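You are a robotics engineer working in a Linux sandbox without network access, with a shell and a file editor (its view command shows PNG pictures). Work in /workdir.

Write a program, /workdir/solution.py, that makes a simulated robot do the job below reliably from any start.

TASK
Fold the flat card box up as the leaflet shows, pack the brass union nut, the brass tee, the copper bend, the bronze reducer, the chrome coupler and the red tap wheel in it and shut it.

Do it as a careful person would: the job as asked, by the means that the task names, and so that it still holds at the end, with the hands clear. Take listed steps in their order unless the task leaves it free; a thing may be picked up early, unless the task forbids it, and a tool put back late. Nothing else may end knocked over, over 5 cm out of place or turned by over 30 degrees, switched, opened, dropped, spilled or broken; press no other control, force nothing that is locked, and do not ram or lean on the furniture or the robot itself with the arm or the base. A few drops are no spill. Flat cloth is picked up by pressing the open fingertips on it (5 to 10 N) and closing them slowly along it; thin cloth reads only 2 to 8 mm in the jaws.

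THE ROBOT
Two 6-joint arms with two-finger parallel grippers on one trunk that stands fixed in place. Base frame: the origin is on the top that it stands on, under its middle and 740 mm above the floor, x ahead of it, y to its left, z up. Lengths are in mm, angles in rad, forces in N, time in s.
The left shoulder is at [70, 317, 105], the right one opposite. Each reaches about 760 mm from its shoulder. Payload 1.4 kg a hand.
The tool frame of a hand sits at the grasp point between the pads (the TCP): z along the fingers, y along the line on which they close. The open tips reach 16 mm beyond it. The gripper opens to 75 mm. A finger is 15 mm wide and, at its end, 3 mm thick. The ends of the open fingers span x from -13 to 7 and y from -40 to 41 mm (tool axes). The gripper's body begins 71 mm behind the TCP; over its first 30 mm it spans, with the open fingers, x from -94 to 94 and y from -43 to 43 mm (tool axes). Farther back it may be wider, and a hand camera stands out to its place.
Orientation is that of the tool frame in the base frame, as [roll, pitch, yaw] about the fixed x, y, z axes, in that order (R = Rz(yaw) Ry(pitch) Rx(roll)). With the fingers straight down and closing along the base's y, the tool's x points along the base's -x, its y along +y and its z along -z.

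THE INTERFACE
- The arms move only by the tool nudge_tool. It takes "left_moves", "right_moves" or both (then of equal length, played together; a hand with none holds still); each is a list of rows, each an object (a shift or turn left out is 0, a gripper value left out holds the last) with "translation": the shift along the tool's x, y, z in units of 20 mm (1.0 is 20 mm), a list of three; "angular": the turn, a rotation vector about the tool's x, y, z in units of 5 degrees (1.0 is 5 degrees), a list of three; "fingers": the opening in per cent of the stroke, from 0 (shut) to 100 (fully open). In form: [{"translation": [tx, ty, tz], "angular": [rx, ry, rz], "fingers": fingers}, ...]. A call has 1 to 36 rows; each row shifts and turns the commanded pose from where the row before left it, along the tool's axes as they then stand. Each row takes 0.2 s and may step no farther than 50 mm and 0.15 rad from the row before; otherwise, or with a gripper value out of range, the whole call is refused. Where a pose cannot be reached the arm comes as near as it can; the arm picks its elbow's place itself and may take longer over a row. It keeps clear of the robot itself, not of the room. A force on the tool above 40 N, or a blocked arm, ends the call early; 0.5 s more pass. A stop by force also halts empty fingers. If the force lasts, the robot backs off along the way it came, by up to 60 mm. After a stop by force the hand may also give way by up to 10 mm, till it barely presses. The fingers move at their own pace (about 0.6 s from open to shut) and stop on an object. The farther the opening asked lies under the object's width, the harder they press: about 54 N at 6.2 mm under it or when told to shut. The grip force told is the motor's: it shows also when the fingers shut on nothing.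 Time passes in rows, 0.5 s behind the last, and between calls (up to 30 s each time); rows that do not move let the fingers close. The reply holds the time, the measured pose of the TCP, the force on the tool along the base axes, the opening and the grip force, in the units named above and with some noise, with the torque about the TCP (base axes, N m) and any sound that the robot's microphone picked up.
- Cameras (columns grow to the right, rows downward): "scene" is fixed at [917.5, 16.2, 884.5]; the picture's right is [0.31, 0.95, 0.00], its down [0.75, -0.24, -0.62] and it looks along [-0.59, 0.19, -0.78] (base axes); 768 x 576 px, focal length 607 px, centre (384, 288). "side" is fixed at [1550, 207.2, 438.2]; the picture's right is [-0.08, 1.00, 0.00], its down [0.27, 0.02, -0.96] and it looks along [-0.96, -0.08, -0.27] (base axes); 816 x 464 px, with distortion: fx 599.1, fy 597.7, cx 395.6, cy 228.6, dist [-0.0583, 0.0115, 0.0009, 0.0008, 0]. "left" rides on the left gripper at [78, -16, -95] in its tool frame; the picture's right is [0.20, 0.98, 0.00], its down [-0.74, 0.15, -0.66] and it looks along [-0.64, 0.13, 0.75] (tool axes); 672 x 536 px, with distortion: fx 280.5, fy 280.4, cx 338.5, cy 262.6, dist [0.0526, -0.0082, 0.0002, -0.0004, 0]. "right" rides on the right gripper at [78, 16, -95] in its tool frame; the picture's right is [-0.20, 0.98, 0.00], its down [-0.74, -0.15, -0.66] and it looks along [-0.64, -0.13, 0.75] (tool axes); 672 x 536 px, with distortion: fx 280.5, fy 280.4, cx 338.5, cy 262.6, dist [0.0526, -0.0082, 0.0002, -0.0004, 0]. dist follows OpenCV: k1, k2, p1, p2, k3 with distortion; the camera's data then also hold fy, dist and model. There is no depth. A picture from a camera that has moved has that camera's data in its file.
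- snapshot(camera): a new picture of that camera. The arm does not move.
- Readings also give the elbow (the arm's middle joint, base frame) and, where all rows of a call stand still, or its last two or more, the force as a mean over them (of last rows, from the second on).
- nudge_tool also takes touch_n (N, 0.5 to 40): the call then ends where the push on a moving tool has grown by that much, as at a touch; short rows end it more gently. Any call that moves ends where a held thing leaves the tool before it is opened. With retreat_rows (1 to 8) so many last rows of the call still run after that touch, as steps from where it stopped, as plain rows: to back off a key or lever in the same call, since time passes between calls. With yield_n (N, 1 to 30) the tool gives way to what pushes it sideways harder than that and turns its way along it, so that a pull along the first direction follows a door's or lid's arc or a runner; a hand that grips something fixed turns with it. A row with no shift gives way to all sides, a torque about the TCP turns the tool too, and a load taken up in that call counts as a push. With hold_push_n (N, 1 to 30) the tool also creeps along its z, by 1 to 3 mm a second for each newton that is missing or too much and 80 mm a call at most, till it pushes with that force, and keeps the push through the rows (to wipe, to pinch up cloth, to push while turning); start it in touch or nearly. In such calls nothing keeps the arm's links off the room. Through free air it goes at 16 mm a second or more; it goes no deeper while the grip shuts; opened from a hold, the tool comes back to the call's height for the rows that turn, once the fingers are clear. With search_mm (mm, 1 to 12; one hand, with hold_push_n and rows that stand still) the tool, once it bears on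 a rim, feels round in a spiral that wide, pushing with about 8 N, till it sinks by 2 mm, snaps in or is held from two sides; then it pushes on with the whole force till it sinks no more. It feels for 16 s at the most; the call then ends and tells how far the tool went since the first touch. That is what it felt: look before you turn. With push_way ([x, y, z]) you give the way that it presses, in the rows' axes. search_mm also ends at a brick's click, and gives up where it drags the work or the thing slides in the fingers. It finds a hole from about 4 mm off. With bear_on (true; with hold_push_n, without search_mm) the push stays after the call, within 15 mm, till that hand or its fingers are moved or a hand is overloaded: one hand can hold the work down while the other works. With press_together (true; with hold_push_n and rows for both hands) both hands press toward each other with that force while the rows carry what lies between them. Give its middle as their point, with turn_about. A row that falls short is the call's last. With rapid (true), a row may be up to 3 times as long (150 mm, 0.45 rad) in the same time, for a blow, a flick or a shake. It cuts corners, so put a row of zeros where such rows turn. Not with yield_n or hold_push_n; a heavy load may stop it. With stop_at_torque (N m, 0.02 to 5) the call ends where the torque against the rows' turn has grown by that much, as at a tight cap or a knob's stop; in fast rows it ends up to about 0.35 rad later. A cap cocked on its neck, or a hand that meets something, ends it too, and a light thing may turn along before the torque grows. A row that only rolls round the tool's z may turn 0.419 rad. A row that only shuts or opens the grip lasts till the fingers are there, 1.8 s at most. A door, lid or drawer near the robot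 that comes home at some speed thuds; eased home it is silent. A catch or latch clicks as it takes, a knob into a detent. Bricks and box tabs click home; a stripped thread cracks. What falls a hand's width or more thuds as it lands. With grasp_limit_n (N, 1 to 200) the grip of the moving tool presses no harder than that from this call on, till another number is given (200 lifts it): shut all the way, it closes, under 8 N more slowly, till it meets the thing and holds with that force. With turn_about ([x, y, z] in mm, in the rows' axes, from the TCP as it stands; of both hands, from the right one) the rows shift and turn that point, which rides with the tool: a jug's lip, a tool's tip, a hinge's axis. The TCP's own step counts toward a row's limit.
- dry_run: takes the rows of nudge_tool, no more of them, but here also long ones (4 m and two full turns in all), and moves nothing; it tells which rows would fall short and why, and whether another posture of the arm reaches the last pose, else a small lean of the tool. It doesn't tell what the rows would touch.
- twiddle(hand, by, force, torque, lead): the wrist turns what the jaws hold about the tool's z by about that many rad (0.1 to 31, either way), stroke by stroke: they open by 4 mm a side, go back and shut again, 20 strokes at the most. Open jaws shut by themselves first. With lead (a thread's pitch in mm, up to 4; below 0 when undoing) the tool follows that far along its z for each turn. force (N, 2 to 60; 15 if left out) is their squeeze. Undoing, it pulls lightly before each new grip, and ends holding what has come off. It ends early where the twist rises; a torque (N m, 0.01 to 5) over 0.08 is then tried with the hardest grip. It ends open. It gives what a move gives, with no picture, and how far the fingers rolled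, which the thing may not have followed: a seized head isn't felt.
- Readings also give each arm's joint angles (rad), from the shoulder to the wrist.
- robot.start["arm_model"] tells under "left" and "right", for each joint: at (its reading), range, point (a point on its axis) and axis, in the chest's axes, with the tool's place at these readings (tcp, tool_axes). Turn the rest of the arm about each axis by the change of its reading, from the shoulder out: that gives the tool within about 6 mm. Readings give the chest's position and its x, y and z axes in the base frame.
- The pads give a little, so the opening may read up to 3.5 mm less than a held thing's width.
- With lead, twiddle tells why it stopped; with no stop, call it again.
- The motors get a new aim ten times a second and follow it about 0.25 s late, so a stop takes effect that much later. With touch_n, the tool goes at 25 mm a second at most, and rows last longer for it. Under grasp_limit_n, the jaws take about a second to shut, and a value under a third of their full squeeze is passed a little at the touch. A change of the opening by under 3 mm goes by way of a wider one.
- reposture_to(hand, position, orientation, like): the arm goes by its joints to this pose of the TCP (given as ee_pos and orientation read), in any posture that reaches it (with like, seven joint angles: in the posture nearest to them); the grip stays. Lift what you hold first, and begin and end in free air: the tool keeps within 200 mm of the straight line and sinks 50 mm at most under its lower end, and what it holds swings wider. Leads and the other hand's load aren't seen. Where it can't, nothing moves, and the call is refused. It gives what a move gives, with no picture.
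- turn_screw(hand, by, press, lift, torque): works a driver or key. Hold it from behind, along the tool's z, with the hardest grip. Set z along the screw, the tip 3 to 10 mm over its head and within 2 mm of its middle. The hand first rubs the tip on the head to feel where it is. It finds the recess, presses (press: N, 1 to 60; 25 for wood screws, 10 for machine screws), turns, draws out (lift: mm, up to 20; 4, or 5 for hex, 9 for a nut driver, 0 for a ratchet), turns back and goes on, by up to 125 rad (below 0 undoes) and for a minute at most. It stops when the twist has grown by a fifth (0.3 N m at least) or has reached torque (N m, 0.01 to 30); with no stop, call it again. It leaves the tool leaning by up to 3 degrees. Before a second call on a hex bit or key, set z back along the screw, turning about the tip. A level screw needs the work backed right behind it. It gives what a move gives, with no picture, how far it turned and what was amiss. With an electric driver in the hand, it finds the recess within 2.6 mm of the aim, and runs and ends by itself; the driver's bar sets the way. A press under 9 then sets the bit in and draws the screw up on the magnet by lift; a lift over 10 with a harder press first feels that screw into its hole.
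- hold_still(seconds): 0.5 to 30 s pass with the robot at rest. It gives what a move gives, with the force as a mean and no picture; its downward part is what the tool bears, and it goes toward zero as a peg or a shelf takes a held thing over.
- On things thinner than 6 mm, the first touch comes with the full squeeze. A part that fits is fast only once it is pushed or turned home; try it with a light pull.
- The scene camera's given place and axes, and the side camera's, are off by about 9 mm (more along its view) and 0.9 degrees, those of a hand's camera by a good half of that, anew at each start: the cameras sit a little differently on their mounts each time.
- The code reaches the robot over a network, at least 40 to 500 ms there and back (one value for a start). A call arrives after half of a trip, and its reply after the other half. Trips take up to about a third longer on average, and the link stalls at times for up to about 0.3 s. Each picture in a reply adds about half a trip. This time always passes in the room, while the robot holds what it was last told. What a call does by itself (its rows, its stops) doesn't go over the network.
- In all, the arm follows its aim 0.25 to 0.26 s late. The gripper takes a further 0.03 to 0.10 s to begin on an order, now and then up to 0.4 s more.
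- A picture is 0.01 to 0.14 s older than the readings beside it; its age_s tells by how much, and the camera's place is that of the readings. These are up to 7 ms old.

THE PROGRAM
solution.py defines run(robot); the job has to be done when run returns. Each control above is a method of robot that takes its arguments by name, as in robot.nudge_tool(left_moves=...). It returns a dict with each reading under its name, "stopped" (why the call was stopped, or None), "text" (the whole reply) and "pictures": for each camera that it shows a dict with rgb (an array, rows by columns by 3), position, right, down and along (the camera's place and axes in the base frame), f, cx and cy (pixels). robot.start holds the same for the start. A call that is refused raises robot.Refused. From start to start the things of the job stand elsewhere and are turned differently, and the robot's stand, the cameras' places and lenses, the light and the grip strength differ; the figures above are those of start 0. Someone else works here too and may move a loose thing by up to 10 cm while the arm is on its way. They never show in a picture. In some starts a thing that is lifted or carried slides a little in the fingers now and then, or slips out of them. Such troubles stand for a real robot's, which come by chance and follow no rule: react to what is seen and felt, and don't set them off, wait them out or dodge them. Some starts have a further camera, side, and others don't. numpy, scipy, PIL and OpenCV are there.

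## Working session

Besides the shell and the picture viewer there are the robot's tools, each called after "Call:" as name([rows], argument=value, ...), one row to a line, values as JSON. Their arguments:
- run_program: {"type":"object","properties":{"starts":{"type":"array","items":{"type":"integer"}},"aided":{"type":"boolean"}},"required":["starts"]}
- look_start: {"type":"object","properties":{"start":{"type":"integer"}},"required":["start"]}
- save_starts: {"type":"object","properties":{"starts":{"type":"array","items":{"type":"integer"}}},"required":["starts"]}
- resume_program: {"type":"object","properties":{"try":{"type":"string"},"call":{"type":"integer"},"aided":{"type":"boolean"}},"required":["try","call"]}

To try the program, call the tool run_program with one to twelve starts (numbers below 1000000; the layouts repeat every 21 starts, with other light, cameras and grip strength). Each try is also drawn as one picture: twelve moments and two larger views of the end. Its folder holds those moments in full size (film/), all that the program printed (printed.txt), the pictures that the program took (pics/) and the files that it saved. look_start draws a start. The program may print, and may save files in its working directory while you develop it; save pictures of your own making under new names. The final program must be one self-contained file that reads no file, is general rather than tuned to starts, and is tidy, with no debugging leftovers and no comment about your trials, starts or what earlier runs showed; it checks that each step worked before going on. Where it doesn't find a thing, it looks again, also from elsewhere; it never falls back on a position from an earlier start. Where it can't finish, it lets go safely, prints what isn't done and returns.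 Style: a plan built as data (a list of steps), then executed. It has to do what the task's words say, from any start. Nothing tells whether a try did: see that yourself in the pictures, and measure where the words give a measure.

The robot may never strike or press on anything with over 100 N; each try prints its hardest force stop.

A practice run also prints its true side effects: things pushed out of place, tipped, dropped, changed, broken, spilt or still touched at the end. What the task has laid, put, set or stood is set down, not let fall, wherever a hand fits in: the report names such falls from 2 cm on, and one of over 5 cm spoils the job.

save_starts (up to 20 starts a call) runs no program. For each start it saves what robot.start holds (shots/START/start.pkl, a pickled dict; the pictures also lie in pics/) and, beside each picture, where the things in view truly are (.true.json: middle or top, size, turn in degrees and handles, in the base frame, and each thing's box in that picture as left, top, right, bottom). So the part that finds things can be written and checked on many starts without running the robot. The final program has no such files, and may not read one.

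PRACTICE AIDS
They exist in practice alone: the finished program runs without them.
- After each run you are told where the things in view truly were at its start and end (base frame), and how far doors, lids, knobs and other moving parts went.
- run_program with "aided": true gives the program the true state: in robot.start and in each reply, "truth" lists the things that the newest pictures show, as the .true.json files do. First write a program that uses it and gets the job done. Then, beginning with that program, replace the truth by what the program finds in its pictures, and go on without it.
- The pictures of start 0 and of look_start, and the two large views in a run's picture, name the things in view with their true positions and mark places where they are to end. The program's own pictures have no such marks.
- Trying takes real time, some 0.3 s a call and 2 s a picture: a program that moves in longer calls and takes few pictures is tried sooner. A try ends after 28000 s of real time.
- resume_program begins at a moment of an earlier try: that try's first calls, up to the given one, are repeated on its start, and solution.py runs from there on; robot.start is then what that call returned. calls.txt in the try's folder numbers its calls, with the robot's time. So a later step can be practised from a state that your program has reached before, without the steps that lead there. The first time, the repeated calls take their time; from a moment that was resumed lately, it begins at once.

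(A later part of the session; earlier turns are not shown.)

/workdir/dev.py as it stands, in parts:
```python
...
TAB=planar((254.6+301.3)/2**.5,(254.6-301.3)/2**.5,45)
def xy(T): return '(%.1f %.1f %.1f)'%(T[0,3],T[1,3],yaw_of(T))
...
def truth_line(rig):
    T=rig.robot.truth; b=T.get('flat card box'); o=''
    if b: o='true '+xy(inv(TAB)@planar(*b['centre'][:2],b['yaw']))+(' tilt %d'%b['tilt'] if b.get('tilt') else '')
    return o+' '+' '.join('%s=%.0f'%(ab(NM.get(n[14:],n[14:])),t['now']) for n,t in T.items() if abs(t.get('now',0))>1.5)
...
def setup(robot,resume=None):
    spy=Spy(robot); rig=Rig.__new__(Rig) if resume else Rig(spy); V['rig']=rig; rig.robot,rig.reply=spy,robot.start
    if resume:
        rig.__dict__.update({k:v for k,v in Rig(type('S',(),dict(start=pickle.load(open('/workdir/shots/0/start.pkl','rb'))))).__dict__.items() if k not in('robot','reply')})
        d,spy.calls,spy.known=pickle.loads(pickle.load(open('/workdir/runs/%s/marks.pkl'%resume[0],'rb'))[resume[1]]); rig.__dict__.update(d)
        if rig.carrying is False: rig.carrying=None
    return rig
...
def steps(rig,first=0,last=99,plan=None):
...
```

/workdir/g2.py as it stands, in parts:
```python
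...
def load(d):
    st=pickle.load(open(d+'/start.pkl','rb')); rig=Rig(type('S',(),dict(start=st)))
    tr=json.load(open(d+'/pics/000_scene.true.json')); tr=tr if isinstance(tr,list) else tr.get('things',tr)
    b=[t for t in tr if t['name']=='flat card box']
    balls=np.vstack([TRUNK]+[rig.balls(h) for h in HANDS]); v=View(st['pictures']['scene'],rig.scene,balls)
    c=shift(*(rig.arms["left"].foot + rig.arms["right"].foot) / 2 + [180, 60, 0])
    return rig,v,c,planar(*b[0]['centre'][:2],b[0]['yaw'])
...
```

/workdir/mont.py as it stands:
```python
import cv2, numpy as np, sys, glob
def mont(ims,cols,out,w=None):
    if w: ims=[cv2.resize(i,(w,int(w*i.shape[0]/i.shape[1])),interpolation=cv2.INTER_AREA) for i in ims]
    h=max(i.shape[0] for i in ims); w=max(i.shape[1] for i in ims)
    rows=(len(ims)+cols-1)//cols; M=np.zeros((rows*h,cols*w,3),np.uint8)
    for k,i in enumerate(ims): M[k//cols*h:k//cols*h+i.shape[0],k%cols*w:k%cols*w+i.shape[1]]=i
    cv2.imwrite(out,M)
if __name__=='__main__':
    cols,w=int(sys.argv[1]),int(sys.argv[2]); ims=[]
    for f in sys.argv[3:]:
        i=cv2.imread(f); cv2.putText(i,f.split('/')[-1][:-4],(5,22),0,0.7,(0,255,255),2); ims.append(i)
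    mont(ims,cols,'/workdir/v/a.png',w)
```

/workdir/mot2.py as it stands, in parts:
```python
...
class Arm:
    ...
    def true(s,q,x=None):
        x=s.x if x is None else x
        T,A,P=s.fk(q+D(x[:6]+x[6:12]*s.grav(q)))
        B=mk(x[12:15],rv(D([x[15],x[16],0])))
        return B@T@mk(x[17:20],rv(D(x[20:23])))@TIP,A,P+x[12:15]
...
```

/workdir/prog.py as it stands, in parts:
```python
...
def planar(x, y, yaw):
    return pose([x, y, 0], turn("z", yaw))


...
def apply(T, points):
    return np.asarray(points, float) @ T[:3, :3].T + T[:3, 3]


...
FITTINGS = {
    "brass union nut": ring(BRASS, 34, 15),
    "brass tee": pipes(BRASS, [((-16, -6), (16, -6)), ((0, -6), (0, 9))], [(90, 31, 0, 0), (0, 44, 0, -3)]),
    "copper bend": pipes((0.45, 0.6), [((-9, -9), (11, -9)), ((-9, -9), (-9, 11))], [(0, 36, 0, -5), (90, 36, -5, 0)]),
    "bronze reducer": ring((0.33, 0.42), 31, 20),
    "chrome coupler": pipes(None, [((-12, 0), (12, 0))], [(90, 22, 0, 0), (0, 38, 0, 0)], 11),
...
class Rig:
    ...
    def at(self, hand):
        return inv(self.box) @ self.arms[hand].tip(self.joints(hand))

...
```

```bash
cd /workdir; cat src/e_rig.py src/x_recover.py src/g_look.py; cat full.py
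```

```text
# ---------------------------------------------------------------- moving

NO_PUSH = np.zeros(3)
FULL_SQUEEZE = 200
ASTRAY = math.radians(0.8)  # a free joint that is farther off shows that a row has fallen short unreported
FARTHEST_BACK = -0.6        # a shoulder that leans back more swings the elbow out behind the robot
TRUNK = np.array([(0, 0, 15, 55), (0, 0, 45, 55), (0, 0, 90, 42)] + [(-0.4 * t, 0, 90 + t, 28) for t in range(30, 400, 30)])


def gap(balls, others):
    return (cdist(balls[:, :3], others[:, :3]) - balls[:, 3:] - others[:, 3]).min()


class Rig:
    """The two arms and what is known of the box. Poses and pushes are given in the box frame."""

    def __init__(self, robot):
        self.robot, self.reply, self.sounds = robot, robot.start, ""
        self.arms = {hand: Arm(hand, robot.start) for hand in HANDS}
        self.scene = camera_pose(robot.start["pictures"]["scene"])
        self.box, self.table, self.angles = np.eye(4), None, {}
        self.sightings, self.placements, self.fittings, self.missed = [], [], {}, []
        self.holder, self.pinching = None, False
        self.carrying = None        # the pose in which the left hand took the fitting that it holds

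    def joints(self, hand):
        return np.array(self.reply[hand + "_joint angles"])[JOINTS]

    def width(self, hand):
        return self.reply[hand + "_gripper_width"]

    def at(self, hand):
        return inv(self.box) @ self.arms[hand].tip(self.joints(hand))

    def aim(self, hand):
        return inv(self.box) @ self.arms[hand].tip(self.arms[hand].goal)

    def balls(self, hand):
        return self.arms[hand].balls(self.joints(hand), self.width(hand))

    def call(self, tool, **arguments):
        reply = getattr(self.robot, tool)(**arguments)
        self.sounds += " ".join(re.findall(r"heard:.*", reply["text"]))
        if tool != "snapshot":
            self.reply = reply
        return reply

    def wait(self, seconds):
        self.call("hold_still", seconds=seconds)

    def view(self, camera):
        balls = np.vstack([TRUNK] + [self.balls(hand)[:-1 if hand == camera else None] for hand in HANDS])
        for _ in range(3):
            picture = self.call("snapshot", camera=camera)["pictures"][camera]
            if camera == "scene":
                return View(picture, self.scene, balls)
            arm = self.arms[camera]
            creep = inv(reading(self.reply, camera) @ TIP @ arm.mount) @ camera_pose(picture)
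            view = View(picture, arm.tip(self.joints(camera)) @ arm.true_mount() @ creep, balls)
            if norm(creep[:3, 3]) < 2.5:
                break
            self.wait(0.5)
        return view

    def command(self, hand, T):
        """Set the pose from which a hand's next rows count."""
        self.arms[hand].told = T
        with suppress(self.robot.Refused):
            self.call("reposture_to", hand=hand, position=T[:3, 3].tolist(), like=self.reply[hand + "_joint angles"],
                      orientation=Rotation.from_matrix(T[:3, :3]).as_euler("xyz").tolist())

    def resync(self):
        """After a stop the commanded poses are not known; command each arm to where it is."""
        for hand in HANDS:
            self.command(hand, reading(self.reply, hand))

    def play(self, paths, widths, squeeze=None):
        """Run lists of (joints, push) together; a width is an opening or a pair (from, to)."""
        count, done = max(map(len, paths.values()), default=0), 0
        for hand in paths:
            self.arms[hand].mind(self.joints(hand))
        while done < count:
            moves = {"grasp_limit_n": squeeze} if squeeze else {}
            for hand, path in paths.items():
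                moves[hand + "_moves"] = rows = []
                for i in range(done, min(done + 36, count)):
                    rows.append(self.arms[hand].row(*path[min(i, len(path) - 1)]))
                    if hand in widths:
                        rows[-1]["fingers"] = float(np.interp(i + 1, [0, count], np.resize(widths[hand], 2))) / 0.75
            try:
                text, stop = itemgetter("text", "stopped")(self.call("nudge_tool", **moves))
            except self.robot.Refused as refusal:
                text = stop = str(refusal)
            if not stop and "out of reach" not in text:
                done += 36
                continue
            self.resync()
            if "left the tool" not in text or self.carrying is not None:
                for hand, arm in self.arms.items():
                    arm.goal, arm.push = self.joints(hand), NO_PUSH
                raise Failed(stop or "an arm could not reach its pose")
            self.play({hand: [(arm.goal, arm.push)] * 3 for hand, arm in self.arms.items() if hand not in paths}, {})
            row = re.search(r"row (\d+)", text)
            done += (int(row[1]) if row else len(rows)) - 1
            count = max(count, done + 3)

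    def move(self, step=30, angle=0.1, grip=None, squeeze=None, **ways):
        """Move hands together in straight lines, each through a list of poses or (pose, push)."""
        lines = {}
        for hand, way in ways.items():
            way = [p if isinstance(p, tuple) else (p, NO_PUSH) for p in (way if isinstance(way, list) else [way])]
            lines[hand] = [(self.box @ self.aim(hand), self.arms[hand].push)]
            lines[hand] += [(self.box @ T, self.box[:3, :3] @ push) for T, push in way]
        paths = {hand: [] for hand in ways}
        for k in range(1, max(map(len, lines.values()))):
            legs = {hand: (line[min(k, len(line)) - 1], line[min(k, len(line) - 1)]) for hand, line in lines.items()}
            n = max(math.ceil(strides(A, B, step, angle) + norm(g - f) / 3 - 1e-6) for (A, f), (B, g) in legs.values())
            for hand, ((A, f), (B, g)) in legs.items():
                for t in np.linspace(0, 1, max(n, 1) + 1)[1:]:
                    paths[hand].append((self.arms[hand].solve(blend(A, B, t))[0], f + (g - f) * t))
        self.play(paths, grip or {}, squeeze)

    def follow(self, hand, stages, step, most):
        """Move through (pose, push) stages, and make up with so many newtons at most for what the hand lags."""
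        arm, R, extra = self.arms[hand], self.box[:3, :3], np.zeros(3)
        for T, push in stages:
            self.move(step=step, **{hand: (T, push + extra)})
            lag = (T - self.at(hand))[:3, 3]
            if norm(lag) > 22:
                raise Failed(f"the {hand} hand is stuck")
            extra = extra + 0.7 * arm.force_for(arm.goal, R @ lag) @ R
            extra *= most / max(norm(extra), most)

    def grip(self, hand, width):
        self.play({hand: [(self.arms[hand].goal, self.arms[hand].push)]}, {hand: width})

    def robot_gap(self, hand, balls):
        """The least room between an arm's balls and the trunk, the other arm or its own upper arm."""
        own = np.vstack([[*self.arms[hand].foot + 40 * UP, 45], balls[:9] + [0, 0, 0, 5]])
        return min(gap(balls, TRUNK), gap(balls, self.balls(OTHER[hand])) - 15, gap(balls[19:], own))

    def crowding(self, hand, path, width, farthest_back=FARTHEST_BACK):
        """How much a path of the joints crowds the robot, the box and the table; 0 if it is clear."""
        card = np.pad(apply(self.box, card_points(self.angles)), [(0, 0), (0, 1)])
        total = 0
        for q in path:
            balls = self.arms[hand].balls(q, width)
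            gaps = [self.robot_gap(hand, balls), gap(balls, card)]
            if self.table is not None:
                _, inland, height = apply(inv(self.table), balls[19:, :3]).T
                gaps.append((np.hypot(np.minimum(inland, 0), np.maximum(height, 0)) - balls[19:, 3]).min() - 10)
            gaps.append(20 + 250 * (q[1] - farthest_back))
            total += sum(max(20 - room, 0) ** 2 for room in gaps)
        return total

    def travel(self, hand, goal, width):
        """Swing a hand by its joints to a pose, by the way that keeps clearest of everything."""
        arm = self.arms[hand]
        start, end = arm.tip(arm.goal), self.box @ goal
        routes = [[]] + [[shift(z=up) @ start, shift(z=max(start[2, 3] + up - end[2, 3], 30)) @ end] for up in (40, 90)]
        routes += [[shift(z=up) @ start] for up in (40, 90)] + [[shift(z=up) @ end] for up in (50, 110)]
        routes += [[start @ shift(z=-50), end @ shift(z=-50)]]
        routes += [[pose([*start[:2, 3], high], start[:3, :3]), pose([*end[:2, 3], high], end[:3, :3])]
                   for high in (130, 180)]
        best, farthest_back = None, min(FARTHEST_BACK, arm.goal[1], arm.solve(end)[0][1])
        for route in routes:
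            path = [arm.goal]
            for T in route + [end]:
                path += arm.swing(path[-1], arm.solve(T)[0])
            opening = max(width, self.width(hand)) if len(path) < 6 else width
            crowding = self.crowding(hand, path[1:-1], opening, farthest_back)
            if best is None or crowding + 15 * len(path) < best[0]:
                best = crowding + 15 * len(path), path
            if crowding < 20:
                break
        self.play({hand: [(q, NO_PUSH) for q in best[1][1:]]}, {hand: width})
        if (abs(self.joints(hand) - arm.goal) > STICTION + ASTRAY).any():
            self.command(hand, arm.told)

    def lift_off(self, hand, height=60):
        """Ease a hand's push and take it straight up."""
        self.move(**{hand: [self.aim(hand), shift(z=height) @ self.aim(hand)]})
# ---------------------------------------------------------------- getting out of trouble

def back_off(rig):
    """Let go of the card and draw both hands out of the work; a fitting stays in the hand."""
    if rig.width("left") < 12:
        rig.carrying = None
    for hand in HANDS:
        tip, width = rig.at(hand), rig.width(hand)
        with suppress(Failed):
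            if hand == "left" and rig.carrying is not None:
                rig.move(left=shift(z=max(70 - tip[2, 3], 0)) @ tip)
            elif tip[2, 3] < 150:
                rig.move(grip={hand: min(width + 16, 75) if width > 1 else 0}, squeeze=FULL_SQUEEZE, **{hand: tip})
                out = tip @ shift(z=-50)
                rig.move(step=15, **{hand: [out, shift(z=max(100 - out[2, 3], 10)) @ out]})
    rig.holder, rig.pinching = None, False


def let_go(rig):
    """Put a fitting back that is still in the hand, and take the hands away."""
    back_off(rig)
    with suppress(Failed):
        if rig.carrying is not None:
            place = inv(rig.box) @ rig.carrying
            rig.move(left=[shift(z=60) @ place, shift(z=12) @ place, place])
            rig.carrying = None
            back_off(rig)
        clear_hands(rig)


def clear_hands(rig):
    for hand in HANDS:
        park(rig, hand, 60)


def hands_clear(rig):
    card = np.pad(apply(rig.box, card_points(rig.angles)), [(0, 0), (0, 1)])
    return all(gap(rig.balls(hand), card) > 20 for hand in HANDS)
# ---------------------------------------------------------------- keeping track of the box

PINCH = pose([-20, -65.8, 12], upright(0))
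WALLS = ("floor", "left side", "right side", "front wall", "left back ear", "right back ear")
LOOKOUTS = {
    "left flank": ("right", pose([-150, 0, 95], upright(0, 15))),
    "left front": ("right", pose([-160, -28, 95], upright(0, 15))),
    "left corner": ("right", pose([-160, -90, 85], upright(25, 15))),
    "right flank": ("left", pose([150, 0, 95], upright(-175, 15))),
    "right corner": ("left", pose([170, 110, 110], upright(-130, 15))),
    "by the lid": ("left", pose([190, 190, 150], upright(-165, 25))),
}


def firm_panels(angles):
    """The panels whose places are sure: those that still lie flat, and the walls once they are locked."""
    locked = angles.get("inner wall", 0) > 80
    return [name for name, T in panel_poses(angles).items() if np.allclose(T, np.eye(4)) or locked and name in WALLS]


def locate(rig, views):
    """Correct the box frame by these views, if they show it well; whether they show it at all."""
    firm = firm_panels(rig.angles)
    frame, quality = find_box(views, rig.box, rig.angles, 6, 2, firm)
    if quality < 0.35:
        moved, better = find_box(views, rig.box, rig.angles, 40 if rig.holder else 112, 20, firm)
        if better > max(quality + 0.08, 0.2):
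            frame, quality = moved, better
    if quality > 0.2:
        rig.box = frame
    if rig.pinching:
        jaws = rig.at("right")
        rig.box = rig.box @ planar(*jaws[:2, 3], wrap(yaw_of(jaws), 180)) @ shift(-jaws[0, 3], -PINCH[1, 3])
    return quality > 0.15


def keep_track(rig, cameras):
    """Correct the box frame by these cameras where they are; if they do not show the box, search for it."""
    if not locate(rig, [rig.view(camera) for camera in cameras]):
        search_from_afar(rig)


def look_from(rig, place):
    """A view by a camera where it is, or from a lookout if there is room for the hand."""
    if place in LOOKOUTS:
        place, goal = LOOKOUTS[place]
        if rig.crowding(place, [rig.arms[place].solve(rig.box @ goal)[0]], rig.width(place)) < 100:
            rig.travel(place, goal, rig.width(place))
    return rig.view(place)


def creases_stand(rig, rounds, creases):
    """Whether each crease, given as (least, usual, most) angle, shows within its bounds.

    Each round adds the views from one or more places, till they show that it is so.
    """
    rig.angles.update({name: usual for name, (_, usual, _) in creases.items()})
    views = []
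    for places in rounds:
        views += [look_from(rig, place) for place in places.split(", ")]
        good = locate(rig, views)
        for name, (least, usual, most) in creases.items():
            angle, quality = find_angle(views, rig.box, rig.angles, name, usual)
            if quality > 0.2:
                rig.angles[name] = angle
            good &= quality > 0.2 and least <= angle <= most
        if good:
            return True
    return False
import sys; sys.path.insert(0,'/workdir')
from dev import *
def run(robot):
    V['lenient']=False; V['record']=open('replies.pkl','wb'); pickle.dump(robot.start,V['record'])
    keep=sys.stdout; sys.stdout=open('dev.txt','w',buffering=1)
    try: steps(setup(robot))
    finally: sys.stdout=keep
    print(open('dev.txt').read().strip().split('\n')[-1])
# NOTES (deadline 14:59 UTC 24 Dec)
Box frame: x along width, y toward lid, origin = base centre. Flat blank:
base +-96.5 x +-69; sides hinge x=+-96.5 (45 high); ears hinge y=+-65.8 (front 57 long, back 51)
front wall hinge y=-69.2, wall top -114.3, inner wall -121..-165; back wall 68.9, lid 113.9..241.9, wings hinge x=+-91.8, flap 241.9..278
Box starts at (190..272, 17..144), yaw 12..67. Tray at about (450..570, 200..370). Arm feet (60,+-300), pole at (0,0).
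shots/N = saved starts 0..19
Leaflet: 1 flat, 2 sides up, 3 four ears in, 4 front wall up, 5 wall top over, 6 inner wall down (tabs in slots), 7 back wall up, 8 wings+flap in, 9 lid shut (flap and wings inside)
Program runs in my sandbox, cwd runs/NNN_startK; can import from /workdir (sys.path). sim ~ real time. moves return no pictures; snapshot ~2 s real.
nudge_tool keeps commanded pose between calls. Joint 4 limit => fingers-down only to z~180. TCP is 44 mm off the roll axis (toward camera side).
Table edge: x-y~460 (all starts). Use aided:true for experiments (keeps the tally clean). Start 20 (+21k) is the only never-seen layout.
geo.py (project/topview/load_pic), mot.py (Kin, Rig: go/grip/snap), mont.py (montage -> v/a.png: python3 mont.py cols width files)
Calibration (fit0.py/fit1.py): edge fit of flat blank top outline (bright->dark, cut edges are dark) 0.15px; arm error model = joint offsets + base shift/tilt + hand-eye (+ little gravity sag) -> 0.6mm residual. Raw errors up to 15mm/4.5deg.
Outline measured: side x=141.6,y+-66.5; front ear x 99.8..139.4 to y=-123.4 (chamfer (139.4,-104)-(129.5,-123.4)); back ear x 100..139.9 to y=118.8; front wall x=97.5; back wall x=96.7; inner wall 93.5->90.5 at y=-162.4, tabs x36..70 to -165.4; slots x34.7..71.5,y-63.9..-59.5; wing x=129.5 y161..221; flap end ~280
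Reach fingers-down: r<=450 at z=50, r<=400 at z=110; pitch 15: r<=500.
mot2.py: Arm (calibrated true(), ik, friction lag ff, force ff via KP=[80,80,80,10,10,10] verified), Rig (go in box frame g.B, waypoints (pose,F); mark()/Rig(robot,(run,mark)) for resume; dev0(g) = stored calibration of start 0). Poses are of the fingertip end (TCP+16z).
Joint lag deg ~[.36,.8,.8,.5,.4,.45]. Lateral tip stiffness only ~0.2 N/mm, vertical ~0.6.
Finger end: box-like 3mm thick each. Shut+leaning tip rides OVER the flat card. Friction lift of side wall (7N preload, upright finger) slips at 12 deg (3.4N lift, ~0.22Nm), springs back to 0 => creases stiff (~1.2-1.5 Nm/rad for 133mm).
Table edge (start 0, measured): (x-y)/1.414=301.3. Table frame: u=(x+y)/1.414-254.6, v=301.3-(x-y)/1.414: left base (0,471), right base (-424,47), pole (-255,301), tray ~(325,150)
```

```bash
cd /workdir; ls runs | tail -12; ls runs/090_start5006; cat runs/090_start5006/printed.txt; head -60 runs/090_start5006/calls.txt; ls runs/090_start5006/film
```

```text
088_start3054
088_start3084
089_start3042
090_start5000
090_start5001
090_start5002
090_start5003
090_start5004
090_start5005
090_start5006
090_start5007
090_start5008
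calls.txt
film
film.png
pics
printed.txt
solution.py
Trouble in the step 'slide it to the table's edge': the blank does not come to the table's edge.
The box is folded, packed and shut.
1 1.6 s nudge_tool
2 3.0 s nudge_tool
3 4.3 s nudge_tool
4 5.8 s nudge_tool
5 6.0 s snapshot
6 10.2 s nudge_tool
7 11.3 s hold_still
8 11.5 s snapshot
9 13.5 s nudge_tool
10 14.7 s hold_still
11 14.9 s snapshot
12 16.8 s nudge_tool
13 18.0 s hold_still
14 18.2 s snapshot
15 20.3 s nudge_tool
16 21.5 s hold_still
17 21.7 s snapshot
18 25.9 s nudge_tool
19 29.4 s nudge_tool
20 30.6 s hold_still
21 30.8 s snapshot
22 32.9 s nudge_tool
23 34.1 s hold_still
24 34.3 s snapshot
25 36.3 s nudge_tool
26 37.5 s hold_still
27 37.7 s snapshot
28 39.9 s nudge_tool
29 41.1 s hold_still
30 41.3 s snapshot
31 46.5 s nudge_tool
32 50.8 s nudge_tool
33 54.6 s nudge_tool
34 56.3 s nudge_tool
35 58.6 s nudge_tool
36 61.0 s nudge_tool
37 61.1 s snapshot
38 61.4 s snapshot
39 63.0 s nudge_tool
40 64.3 s nudge_tool
41 66.0 s nudge_tool
42 68.4 s nudge_tool
43 70.7 s nudge_tool
44 70.9 s snapshot
45 71.2 s snapshot
46 72.9 s nudge_tool
47 74.0 s nudge_tool
48 75.7 s nudge_tool
49 77.2 s nudge_tool
50 79.5 s nudge_tool
51 79.7 s snapshot
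52 80.0 s snapshot
53 81.6 s nudge_tool
54 82.8 s nudge_tool
55 84.5 s nudge_tool
56 85.8 s nudge_tool
57 88.2 s nudge_tool
58 88.3 s snapshot
59 88.6 s snapshot
60 90.3 s nudge_tool
00_0s.png
01_46s.png
02_93s.png
03_142s.png
04_232s.png
05_360s.png
06_584s.png
07_638s.png
08_720s.png
09_783s.png
10_891s.png
11_944s.png
```

```bash
cd /workdir; cat dev.py; cat sumt.py; cat res_at.py
```

```text
"development harness: logs views with truth, marks for resume"
import sys,pickle,time,os,traceback
sys.path.insert(0,'/workdir')
import prog
from prog import *
del run
np.set_printoptions(precision=1,suppress=True,linewidth=200)
NM={'right lid wing':'right wing','left lid wing':'left wing','lid flap':'flap'}
TAB=planar((254.6+301.3)/2**.5,(254.6-301.3)/2**.5,45)
def xy(T): return '(%.1f %.1f %.1f)'%(T[0,3],T[1,3],yaw_of(T))
def ab(n): return 'lid' if n=='lid' else ''.join(w[0] for w in n.split())
class Spy:
    def __init__(s,robot): s.robot=robot; s.start=robot.start; s.Refused=robot.Refused; s.calls=0; s.truth={}; s.known={}; s.t0=time.time()
    def __getattr__(s,n):
        def f(**k):
            r=getattr(s.robot,n)(**k); s.calls+=1; s.last=r
            if V.get('record'): pickle.dump((n,k,r),V['record']); V['record'].flush()
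            if n=='snapshot': s.truth={t['name']:t for t in r.get('truth') or []}; s.known.update(s.truth)
            short=[l for l in r['text'].split('\n') if not l.startswith(('left_','right_','chest','clock')) and 'joints allow' not in l and 'so far' not in l] if n!='snapshot' else []
            if short: print('  !!',s.calls,' / '.join(short)[:260])
            return r
        return f
LOG=[]; V=dict(verbose=True)
def truth_line(rig):
    T=rig.robot.truth; b=T.get('flat card box'); o=''
    if b: o='true '+xy(inv(TAB)@planar(*b['centre'][:2],b['yaw']))+(' tilt %d'%b['tilt'] if b.get('tilt') else '')
    return o+' '+' '.join('%s=%.0f'%(ab(NM.get(n[14:],n[14:])),t['now']) for n,t in T.items() if abs(t.get('now',0))>1.5)
_view=Rig.view
def view(rig,c):
    v=_view(rig,c); p=dict(rig.robot.last['pictures'][c]); p['rgb']=None
    LOG.append(dict(cam=c,pic=p,file=len(LOG),pose=v.pose.copy(),balls=v.balls,box=rig.box.copy(),angles=dict(rig.angles),truth=rig.robot.truth,known=dict(rig.robot.known),r={k:x for k,x in rig.reply.items() if k not in('pictures','truth')},call=rig.robot.calls,step=V.get('step')))
    os.makedirs('views',exist_ok=True); cv2.imwrite('views/%03d.png'%(len(LOG)-1),v.rgb[:,:,::-1].astype(np.uint8))
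    if V['verbose']: print('   view',len(LOG)-1,c[0],truth_line(rig)[:V.get('cut',26)])
    return v
Rig.view=view
_play=Rig.play; RES=[]
def play(rig,paths,widths,*a):
    try: _play(rig,paths,widths,*a)
    finally:
        for h in paths:
            a=rig.arms[h]; RES.append(dict(h=h,call=rig.robot.calls,step=V.get('step'),err=np.degrees(rig.joints(h)-a.goal),drag=a.drag.copy(),push=a.push@rig.box[:3,:3],q=a.goal,at=rig.at(h),aim=rig.aim(h),F=np.array(rig.reply[h+'_contact_force'])@rig.box[:3,:3],w=rig.width(h),t=rig.reply['clock']))
Rig.play=play
def wrap_print(name,fmt):
    f=getattr(prog,name)
    def g(*a,**k):
        t=time.process_time(); r=f(*a,**k)
        if sys._getframe(1).f_code.co_name not in ('search_box','<listcomp>','<genexpr>') or name!='find_box':
            if V['verbose']: print('    ',name,fmt(r,a),'%.1fs'%(time.process_time()-t))
        return r
    setattr(prog,name,g)
def tb(T): return xy(inv(V['rig'].table if V['rig'].table is not None else TAB)@T)
wrap_print('find_box',lambda r,a:tb(r[0])+' q%.2f'%r[1])
wrap_print('search_box',lambda r,a:tb(r[0])+' q%.2f'%r[1])
wrap_print('find_angle',lambda r,a:'%s %.0f q%.2f'%(a[3],*r))
wrap_print('find_table',lambda r,a:xy(inv(TAB)@r))
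wrap_print('fit_arms',lambda r,a:' '.join(map(tb,r[1]))+' misses '+str(np.array(r[2])))
MARKS={}
def mark(rig,i):
    d={k:v for k,v in rig.__dict__.items() if k not in('robot','reply','sightings')}
    MARKS[i]=pickle.dumps((d,rig.robot.calls,rig.robot.known)); save()
def save():
    pickle.dump(MARKS,open('marks.pkl','wb')); pickle.dump((LOG,RES),open('log.pkl','wb'))
def setup(robot,resume=None):
    spy=Spy(robot); rig=Rig.__new__(Rig) if resume else Rig(spy); V['rig']=rig; rig.robot,rig.reply=spy,robot.start
    if resume:
        rig.__dict__.update({k:v for k,v in Rig(type('S',(),dict(start=pickle.load(open('/workdir/shots/0/start.pkl','rb'))))).__dict__.items() if k not in('robot','reply')})
        d,spy.calls,spy.known=pickle.loads(pickle.load(open('/workdir/runs/%s/marks.pkl'%resume[0],'rb'))[resume[1]]); rig.__dict__.update(d)
        if rig.carrying is False: rig.carrying=None
    return rig
_cs=prog.creases_stand
def creases_stand(rig,places,creases):
    rig.robot.known={}; ok=_cs(rig,places,creases)
    def tr():
        K={NM.get(n[14:],n[14:]):t['now'] for n,t in rig.robot.known.items() if 'now' in t}
        return {n:K.get(n) for n in creases}
    t=tr(); print('  CHECK',ok,' '.join('%s %.0f/%s'%(ab(n),rig.angles[n],t[n]) for n in creases))
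    if not ok and V.get('lenient') and all(t[n] is not None and c[0]-3<=t[n]<=c[2] for n,c in creases.items()):
        rig.angles.update({n:c[1] if t[n] is None else t[n] for n,c in creases.items()}); return True
    return ok
prog.creases_stand=creases_stand
_ls=prog.lid_shows
def lid_shows(rig,wanted):
    rig.robot.known={}; ok=_ls(rig,wanted); K={NM.get(n[14:],n[14:]):t['now'] for n,t in rig.robot.known.items() if 'now' in t}
    print('  CHECK',ok,' '.join('%s %.0f/%s'%(ab(n),rig.angles.get(n,0),K.get(n)) for n in ('back wall','lid','flap'))); return ok
prog.lid_shows=lid_shows
exec(open('/workdir/src/y_plan.py').read(),prog.__dict__); PLAN=prog.PLAN
def steps(rig,first=0,last=99,plan=None):
    V.setdefault('lenient',True)
    try:
        for i,st in list(enumerate(plan or PLAN))[first:last]:
            V['step']=i; mark(rig,i); print('STEP',i,st.text,'call',rig.robot.calls,'t %.0f real %.0f mem %d'%(rig.reply['clock'],time.time()-rig.robot.t0,__import__('resource').getrusage(0).ru_maxrss/1000))
            try: prog.carry_out(rig,st)
            except GiveUp as e: print('FAILED',e); mark(rig,i+1); prog.let_go(rig); break
        else: mark(rig,i+1)
        save(); print('END',i+1,'call',rig.robot.calls,'t %.0f real %.0f mem %d'%(rig.reply['clock'],time.time()-rig.robot.t0,__import__('resource').getrusage(0).ru_maxrss/1000))
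    except Exception: traceback.print_exc(file=sys.stdout,limit=-3); save()
def peek(rig,tag='',cams=('right','scene')):
    K={}
    for c in cams:
        rig.robot.snapshot(camera=c); K.update({NM.get(n[14:],n[14:]):t['now'] for n,t in rig.robot.truth.items() if 'now' in t})
        if all(n in K for n in ('front wall','wall top','inner wall')): break
    b=rig.robot.known.get('flat card box'); o=''
    if all(n in K for n in ('front wall','wall top','inner wall')):
        o='tab %s'%apply(panel_poses(K)['inner wall'],[50,-165.4,1.5])[1:]
    print('  PEEK',tag,rig.robot.calls,'R',rig.at('right')[:3,3],'w%.1f g%.0f'%(rig.width('right'),rig.reply['right_grasp_force']),o,' '.join('%s=%.1f'%(ab(n),a) for n,a in K.items() if abs(a)>1.5),'box',b and xy(inv(TAB)@planar(*b['centre'][:2],b['yaw'])),b and b.get('tilt'),rig.sounds)
def ff(r,a):
    rig=V['rig']; T=rig.robot.truth; o=[]
    for n,(P,q) in r.items():
        t=T.get(n) or rig.robot.known.get(n); e=''
        if t:
            E=inv(rig.table@inv(TAB)@planar(*t['centre'][:2],t['yaw']))@P; e=' e(%.0f %.0f%s)'%(E[0,3],E[1,3],' %.0f'%yaw_of(E) if len(FITTINGS[n].grasps)<3 else '')
        o.append('%s %.2f%s'%(n.split()[-1],q,e))
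    return ', '.join(o)
wrap_print('find_fittings',ff)
wrap_print('grasp_for',lambda r,a:'%s way %d w%d head %.0f pitch %.0f at %s'%(a[1],r[0],r[2],bearing(r[1][:3,1])-90,np.degrees(np.arccos(-r[1][2,2])),r[1][:2,3]))
_play2=Rig.play
def play2(rig,paths,*a):
    _play2(rig,paths,*a)
    if V.get('peek') and paths and rig.robot.calls>=V['peek']:
        K={}; b=None
        for c in V.get('cams',('scene','right')):
            r=rig.robot.snapshot(camera=c); K.update({NM.get(n[14:],n[14:]):t['now'] for n,t in rig.robot.truth.items() if 'now' in t}); b=rig.robot.truth.get('flat card box',b)
            os.makedirs('peek',exist_ok=True); V['n']=V.get('n',0)+1; cv2.imwrite('peek/%03d.png'%V['n'],np.asarray(r['pictures'][c]['rgb'])[:,:,::-1])
        print('  PEEK',V['n'],rig.robot.calls,'L',rig.at('left')[:3,3],'R',rig.at('right')[:3,3],'w%.0f'%rig.width('right'),' '.join('%s=%.0f'%(ab(n),a) for n,a in K.items() if n in V.get('watch',('back wall','lid','flap','left wing','right wing'))),'box',b and xy(inv(TAB)@planar(*b['centre'][:2],b['yaw'])),b and b.get('tilt'))
Rig.play=play2
wrap_print('search_blank',lambda r,a:tb(r))
"only the troubles of runs"
import sys,glob,re,os
for a in sys.argv[1:]:
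    for d in sorted(glob.glob('/workdir/runs/'+a+'*')):
        print('==',d.split('/')[-1],end=' '); s=''; last=''
        for l in open(d+'/dev.txt' if os.path.exists(d+'/dev.txt') else d+'/printed.txt'):
            l=l.strip()
            if l.startswith('STEP'): s=re.match(r'STEP (\d+) .* call (\d+)',l).expand(r'[\1 c\2]')
            elif l.startswith('CHECK'):
                last=re.sub(r'\.\d','',l[6:])
                if 'False' in l: print('\n  ',s,last,end='')
            elif 'heard: click, click' in l or 'left the tool' in l and s.startswith('[12'): pass
            elif l.startswith(('!!','Trouble','Not','FAILED','Trace','File','The box')) or 'Error' in l: print('\n  ',s,l[:190],end='')
        print('\n   last:',last)
"writes solution.py resuming from RUN at step MARK; prints the call"
import sys,pickle,glob,os
from prog import *
run=os.path.basename(sorted(glob.glob('/workdir/runs/'+sys.argv[1]+'*'))[0]); m=int(sys.argv[2]); last=sys.argv[3] if len(sys.argv)>3 else 99
print(run,'call',pickle.loads(pickle.load(open(f'/workdir/runs/{run}/marks.pkl','rb'))[m])[1])
open('solution.py','w').write(f'''import sys; sys.path.insert(0,'/workdir')
from dev import *
def run(robot):
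    rig=setup(robot,({run!r},{m}))
    steps(rig,{m},{last})
''')
```

```bash
cd /workdir; python3 mont.py 2 760 runs/090_start5006/film/0[0-4]*.png
```

```text
(no output)
```

View /workdir/v/a.png

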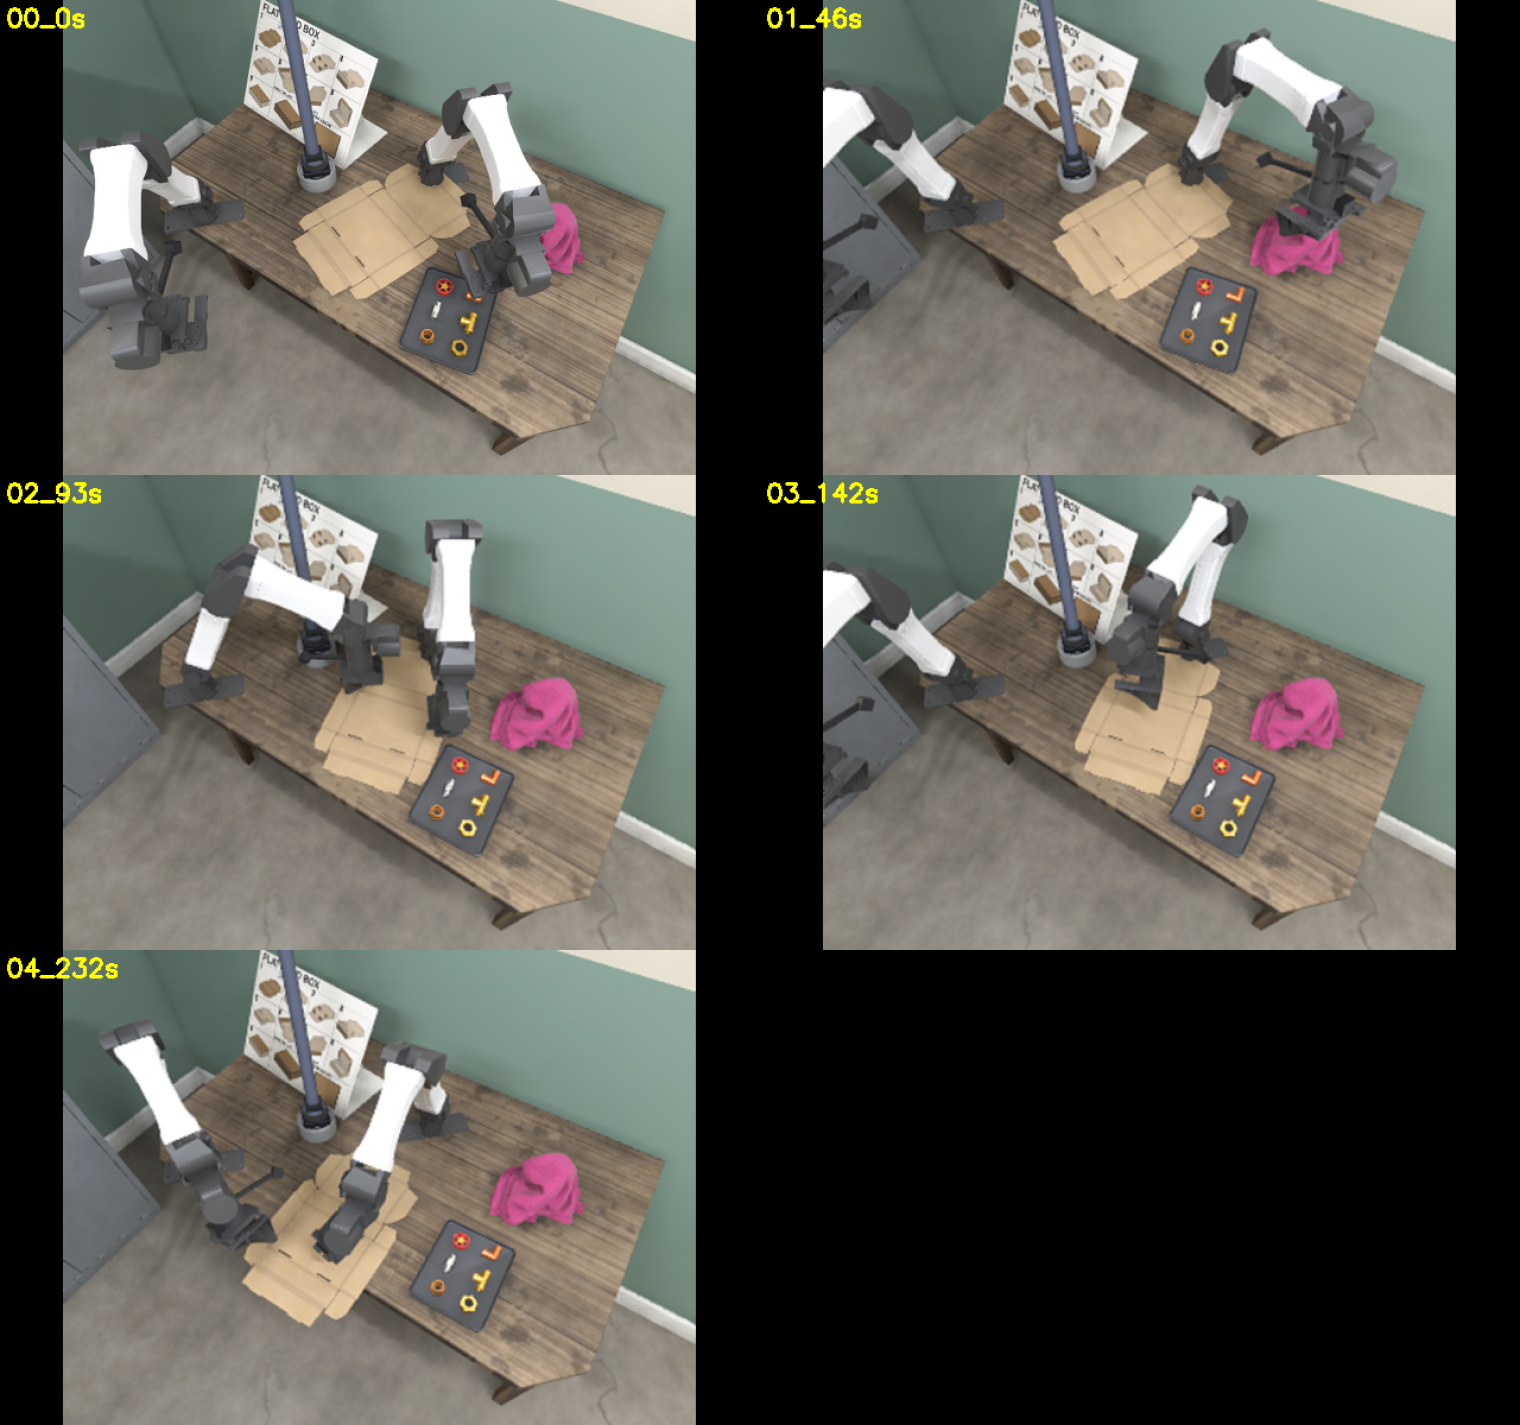

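```bash
cd /workdir; cat > slide_stub.py <<'E'
import sys; sys.path.insert(0,'/workdir')
from dev import *
import prog
_sl=prog.slide
def slide(rig,goal):
    a=inv(rig.table)@rig.box; _sl(rig,goal)
    r=rig.robot.snapshot(camera='scene'); T=rig.robot.truth
    t=[v for k,v in T.items() if 'tray' in k]
    print('  SLIDE from',xy(a),'goal',xy(inv(rig.table)@goal),'guess',xy(inv(rig.table)@rig.box),truth_line(rig),'tray',t and xy(inv(TAB)@planar(*t[0]['centre'][:2],t[0]['yaw'])),
      'L',apply(inv(rig.table)@rig.box,rig.at('left')[:3,3])[:2],'R',apply(inv(rig.table)@rig.box,rig.at('right')[:3,3])[:2])
prog.slide=slide
def run(robot):
    V['lenient']=False
    keep=sys.stdout; sys.stdout=open('dev.txt','w',buffering=1)
    try: steps(setup(robot),0,2)
    finally: sys.stdout=keep
E
cp slide_stub.py solution.py
python3 - <<'E'
import json,glob,sys
sys.path.insert(0,'/workdir')
from dev import *
for i in range(20):
    T={}
    for f in glob.glob(f'shots/{i}/pics/*.true.json'):
        d=json.load(open(f)); d=d if isinstance(d,list) else d.get('things',d)
        T.update({t['name']:t for t in d})
    b=T['flat card box']; t=[v for k,v in T.items() if 'tray' in k][0]
    P=inv(TAB)@planar(*t['centre'][:2],t['yaw']); s=t['size']
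    c=apply(P,np.array([[a*s[0]/2,b_*s[1]/2,0] for a in(-1,1) for b_ in(-1,1)]))[:,:2]
    c=c[np.argsort(c[:,0])]
    print(i,xy(inv(TAB)@planar(*b['centre'][:2],b['yaw'])),'tray',xy(P),s,c[0],c[1],[k for k in T if k not in FITTINGS and 'box' not in k and 'tray' not in k])
E
```

```text
Traceback (most recent call last):
  File "<stdin>", line 9, in <module>
IndexError: list index out of range
```

Call:
run_program(starts=[5006], aided=true)

```text
start 5006: the program ran to its end; ended at 83 s after 55 calls; force stops 0; side effects: none; picture: runs/091_start5006/film.png
truly, at the start (base frame, mm): flat card box middle [207.0, 99.0, 2.0], turned 24.0 degrees; brass union nut middle [535.0, 226.0, 12.0], turned 146.0 degrees; flat card box inside top [206.0, 100.0, 3.0], turned 24.0 degrees; brass tee middle [484.0, 262.0, 14.0], turned 146.0 degrees; copper bend middle [425.0, 299.0, 13.0], turned 146.0 degrees; bronze reducer middle [496.0, 168.0, 14.0], turned 146.0 degrees; chrome coupler middle [444.0, 202.0, 14.0], turned 146.0 degrees; red tap wheel middle [393.0, 237.0, 13.0], turned 146.0 degrees; fittings tray middle [462.0, 229.0, 6.0], turned 146.0 degrees; flat card box right back ear middle [279.0, 230.0, 2.0], turned to 0.0 degrees (shut 90.0, open 0.0); flat card box right lid wing middle [234.0, 308.0, 2.0], turned to 0.0 degrees (shut 90.0, open 0.0); flat card box right side middle [316.0, 147.0, 2.0], turned to 0.0 degrees (shut 90.0, open 0.0); pink t-shirt middle [326.0, 487.0, 35.0], its own corners (two of the hem, then the upper outer ends) [[380.0, 427.0, 2.0], [313.0, 468.0, 1.0], [384.0, 568.0, 1.0], [317.0, 393.0, 3.0]], the middle of its top edge [298.0, 589.0, 2.0], 17% lying open; flat card box right front ear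 middle [354.0, 60.0, 2.0], turned to -0.0 degrees (shut 90.0, open 0.0); flat card box back wall middle [170.0, 183.0, 2.0], turned to -0.0 degrees (shut 90.0, open 0.0); flat card box lid middle [135.0, 262.0, 2.0], turned to -0.0 degrees (shut 90.0, open 0.0)
truly, at the end (base frame, mm): flat card box middle [336.0, -49.0, 2.0], turned 42.0 degrees; brass union nut middle [535.0, 226.0, 12.0], turned 146.0 degrees; flat card box inside top [335.0, -48.0, 3.0], turned 42.0 degrees; brass tee middle [484.0, 262.0, 14.0], turned 146.0 degrees; copper bend middle [425.0, 299.0, 13.0], turned 146.0 degrees; bronze reducer middle [496.0, 168.0, 14.0], turned 146.0 degrees; chrome coupler middle [444.0, 202.0, 14.0], turned 146.0 degrees; red tap wheel middle [393.0, 237.0, 13.0], turned 146.0 degrees; flat card box left side middle [248.0, -129.0, 2.0], turned to -0.0 degrees (shut 90.0, open 0.0); flat card box right back ear middle [363.0, 99.0, 2.0], turned to 0.2 degrees (shut 90.0, open 0.0); flat card box left back ear middle [187.0, -62.0, 2.0], turned to 0.3 degrees (shut 90.0, open 0.0); flat card box right side middle [424.0, 31.0, 2.0], turned to -0.0 degrees (shut 90.0, open 0.0); flat card box back wall middle [274.0, 19.0, 2.0], turned to 0.0 degrees (shut 90.0, open 0.0); flat card box right lid wing middle [294.0, 158.0, 2.0], turned to 0.0 degrees (shut 90.0, open 0.0); flat card box left front ear middle [312.0, -199.0, 2.0], turned to 0.2 degrees (shut 90.0, open 0.0); flat card box left lid wing middle [134.0, 11.0, 2.0], turned to 0.0 degrees (shut 90.0, open 0.0)
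truly, parts that move: flat card box right back ear turns from 90 (shut) to 0 (open) degrees: 0 at the start, 0 to 0.2 on the way, 0.2 at the end; flat card box right lid wing turns from 90 (shut) to 0 (open) degrees: 0 at the start, 0 to 0 on the way, 0 at the end; flat card box right side turns from 90 (shut) to 0 (open) degrees: 0 at the start, 0 to 0 on the way, -0 at the end; flat card box right front ear turns from 90 (shut) to 0 (open) degrees: -0 at the start, -0 to 0.1 on the way, 0.1 at the end; flat card box back wall turns from 90 (shut) to 0 (open) degrees: -0 at the start, -0 to -0 on the way, 0 at the end; flat card box lid turns from 90 (shut) to 0 (open) degrees: -0 at the start, -0 to -0 on the way, -0 at the end; flat card box inner wall turns from 90 (shut) to 0 (open) degrees: 0 at the start, 0 to 0 on the way, -0 at the end; flat card box lid flap turns from 90 (shut) to 0 (open) degrees: 0 at the start, 0 to 0 on the way, 0 at the end
```

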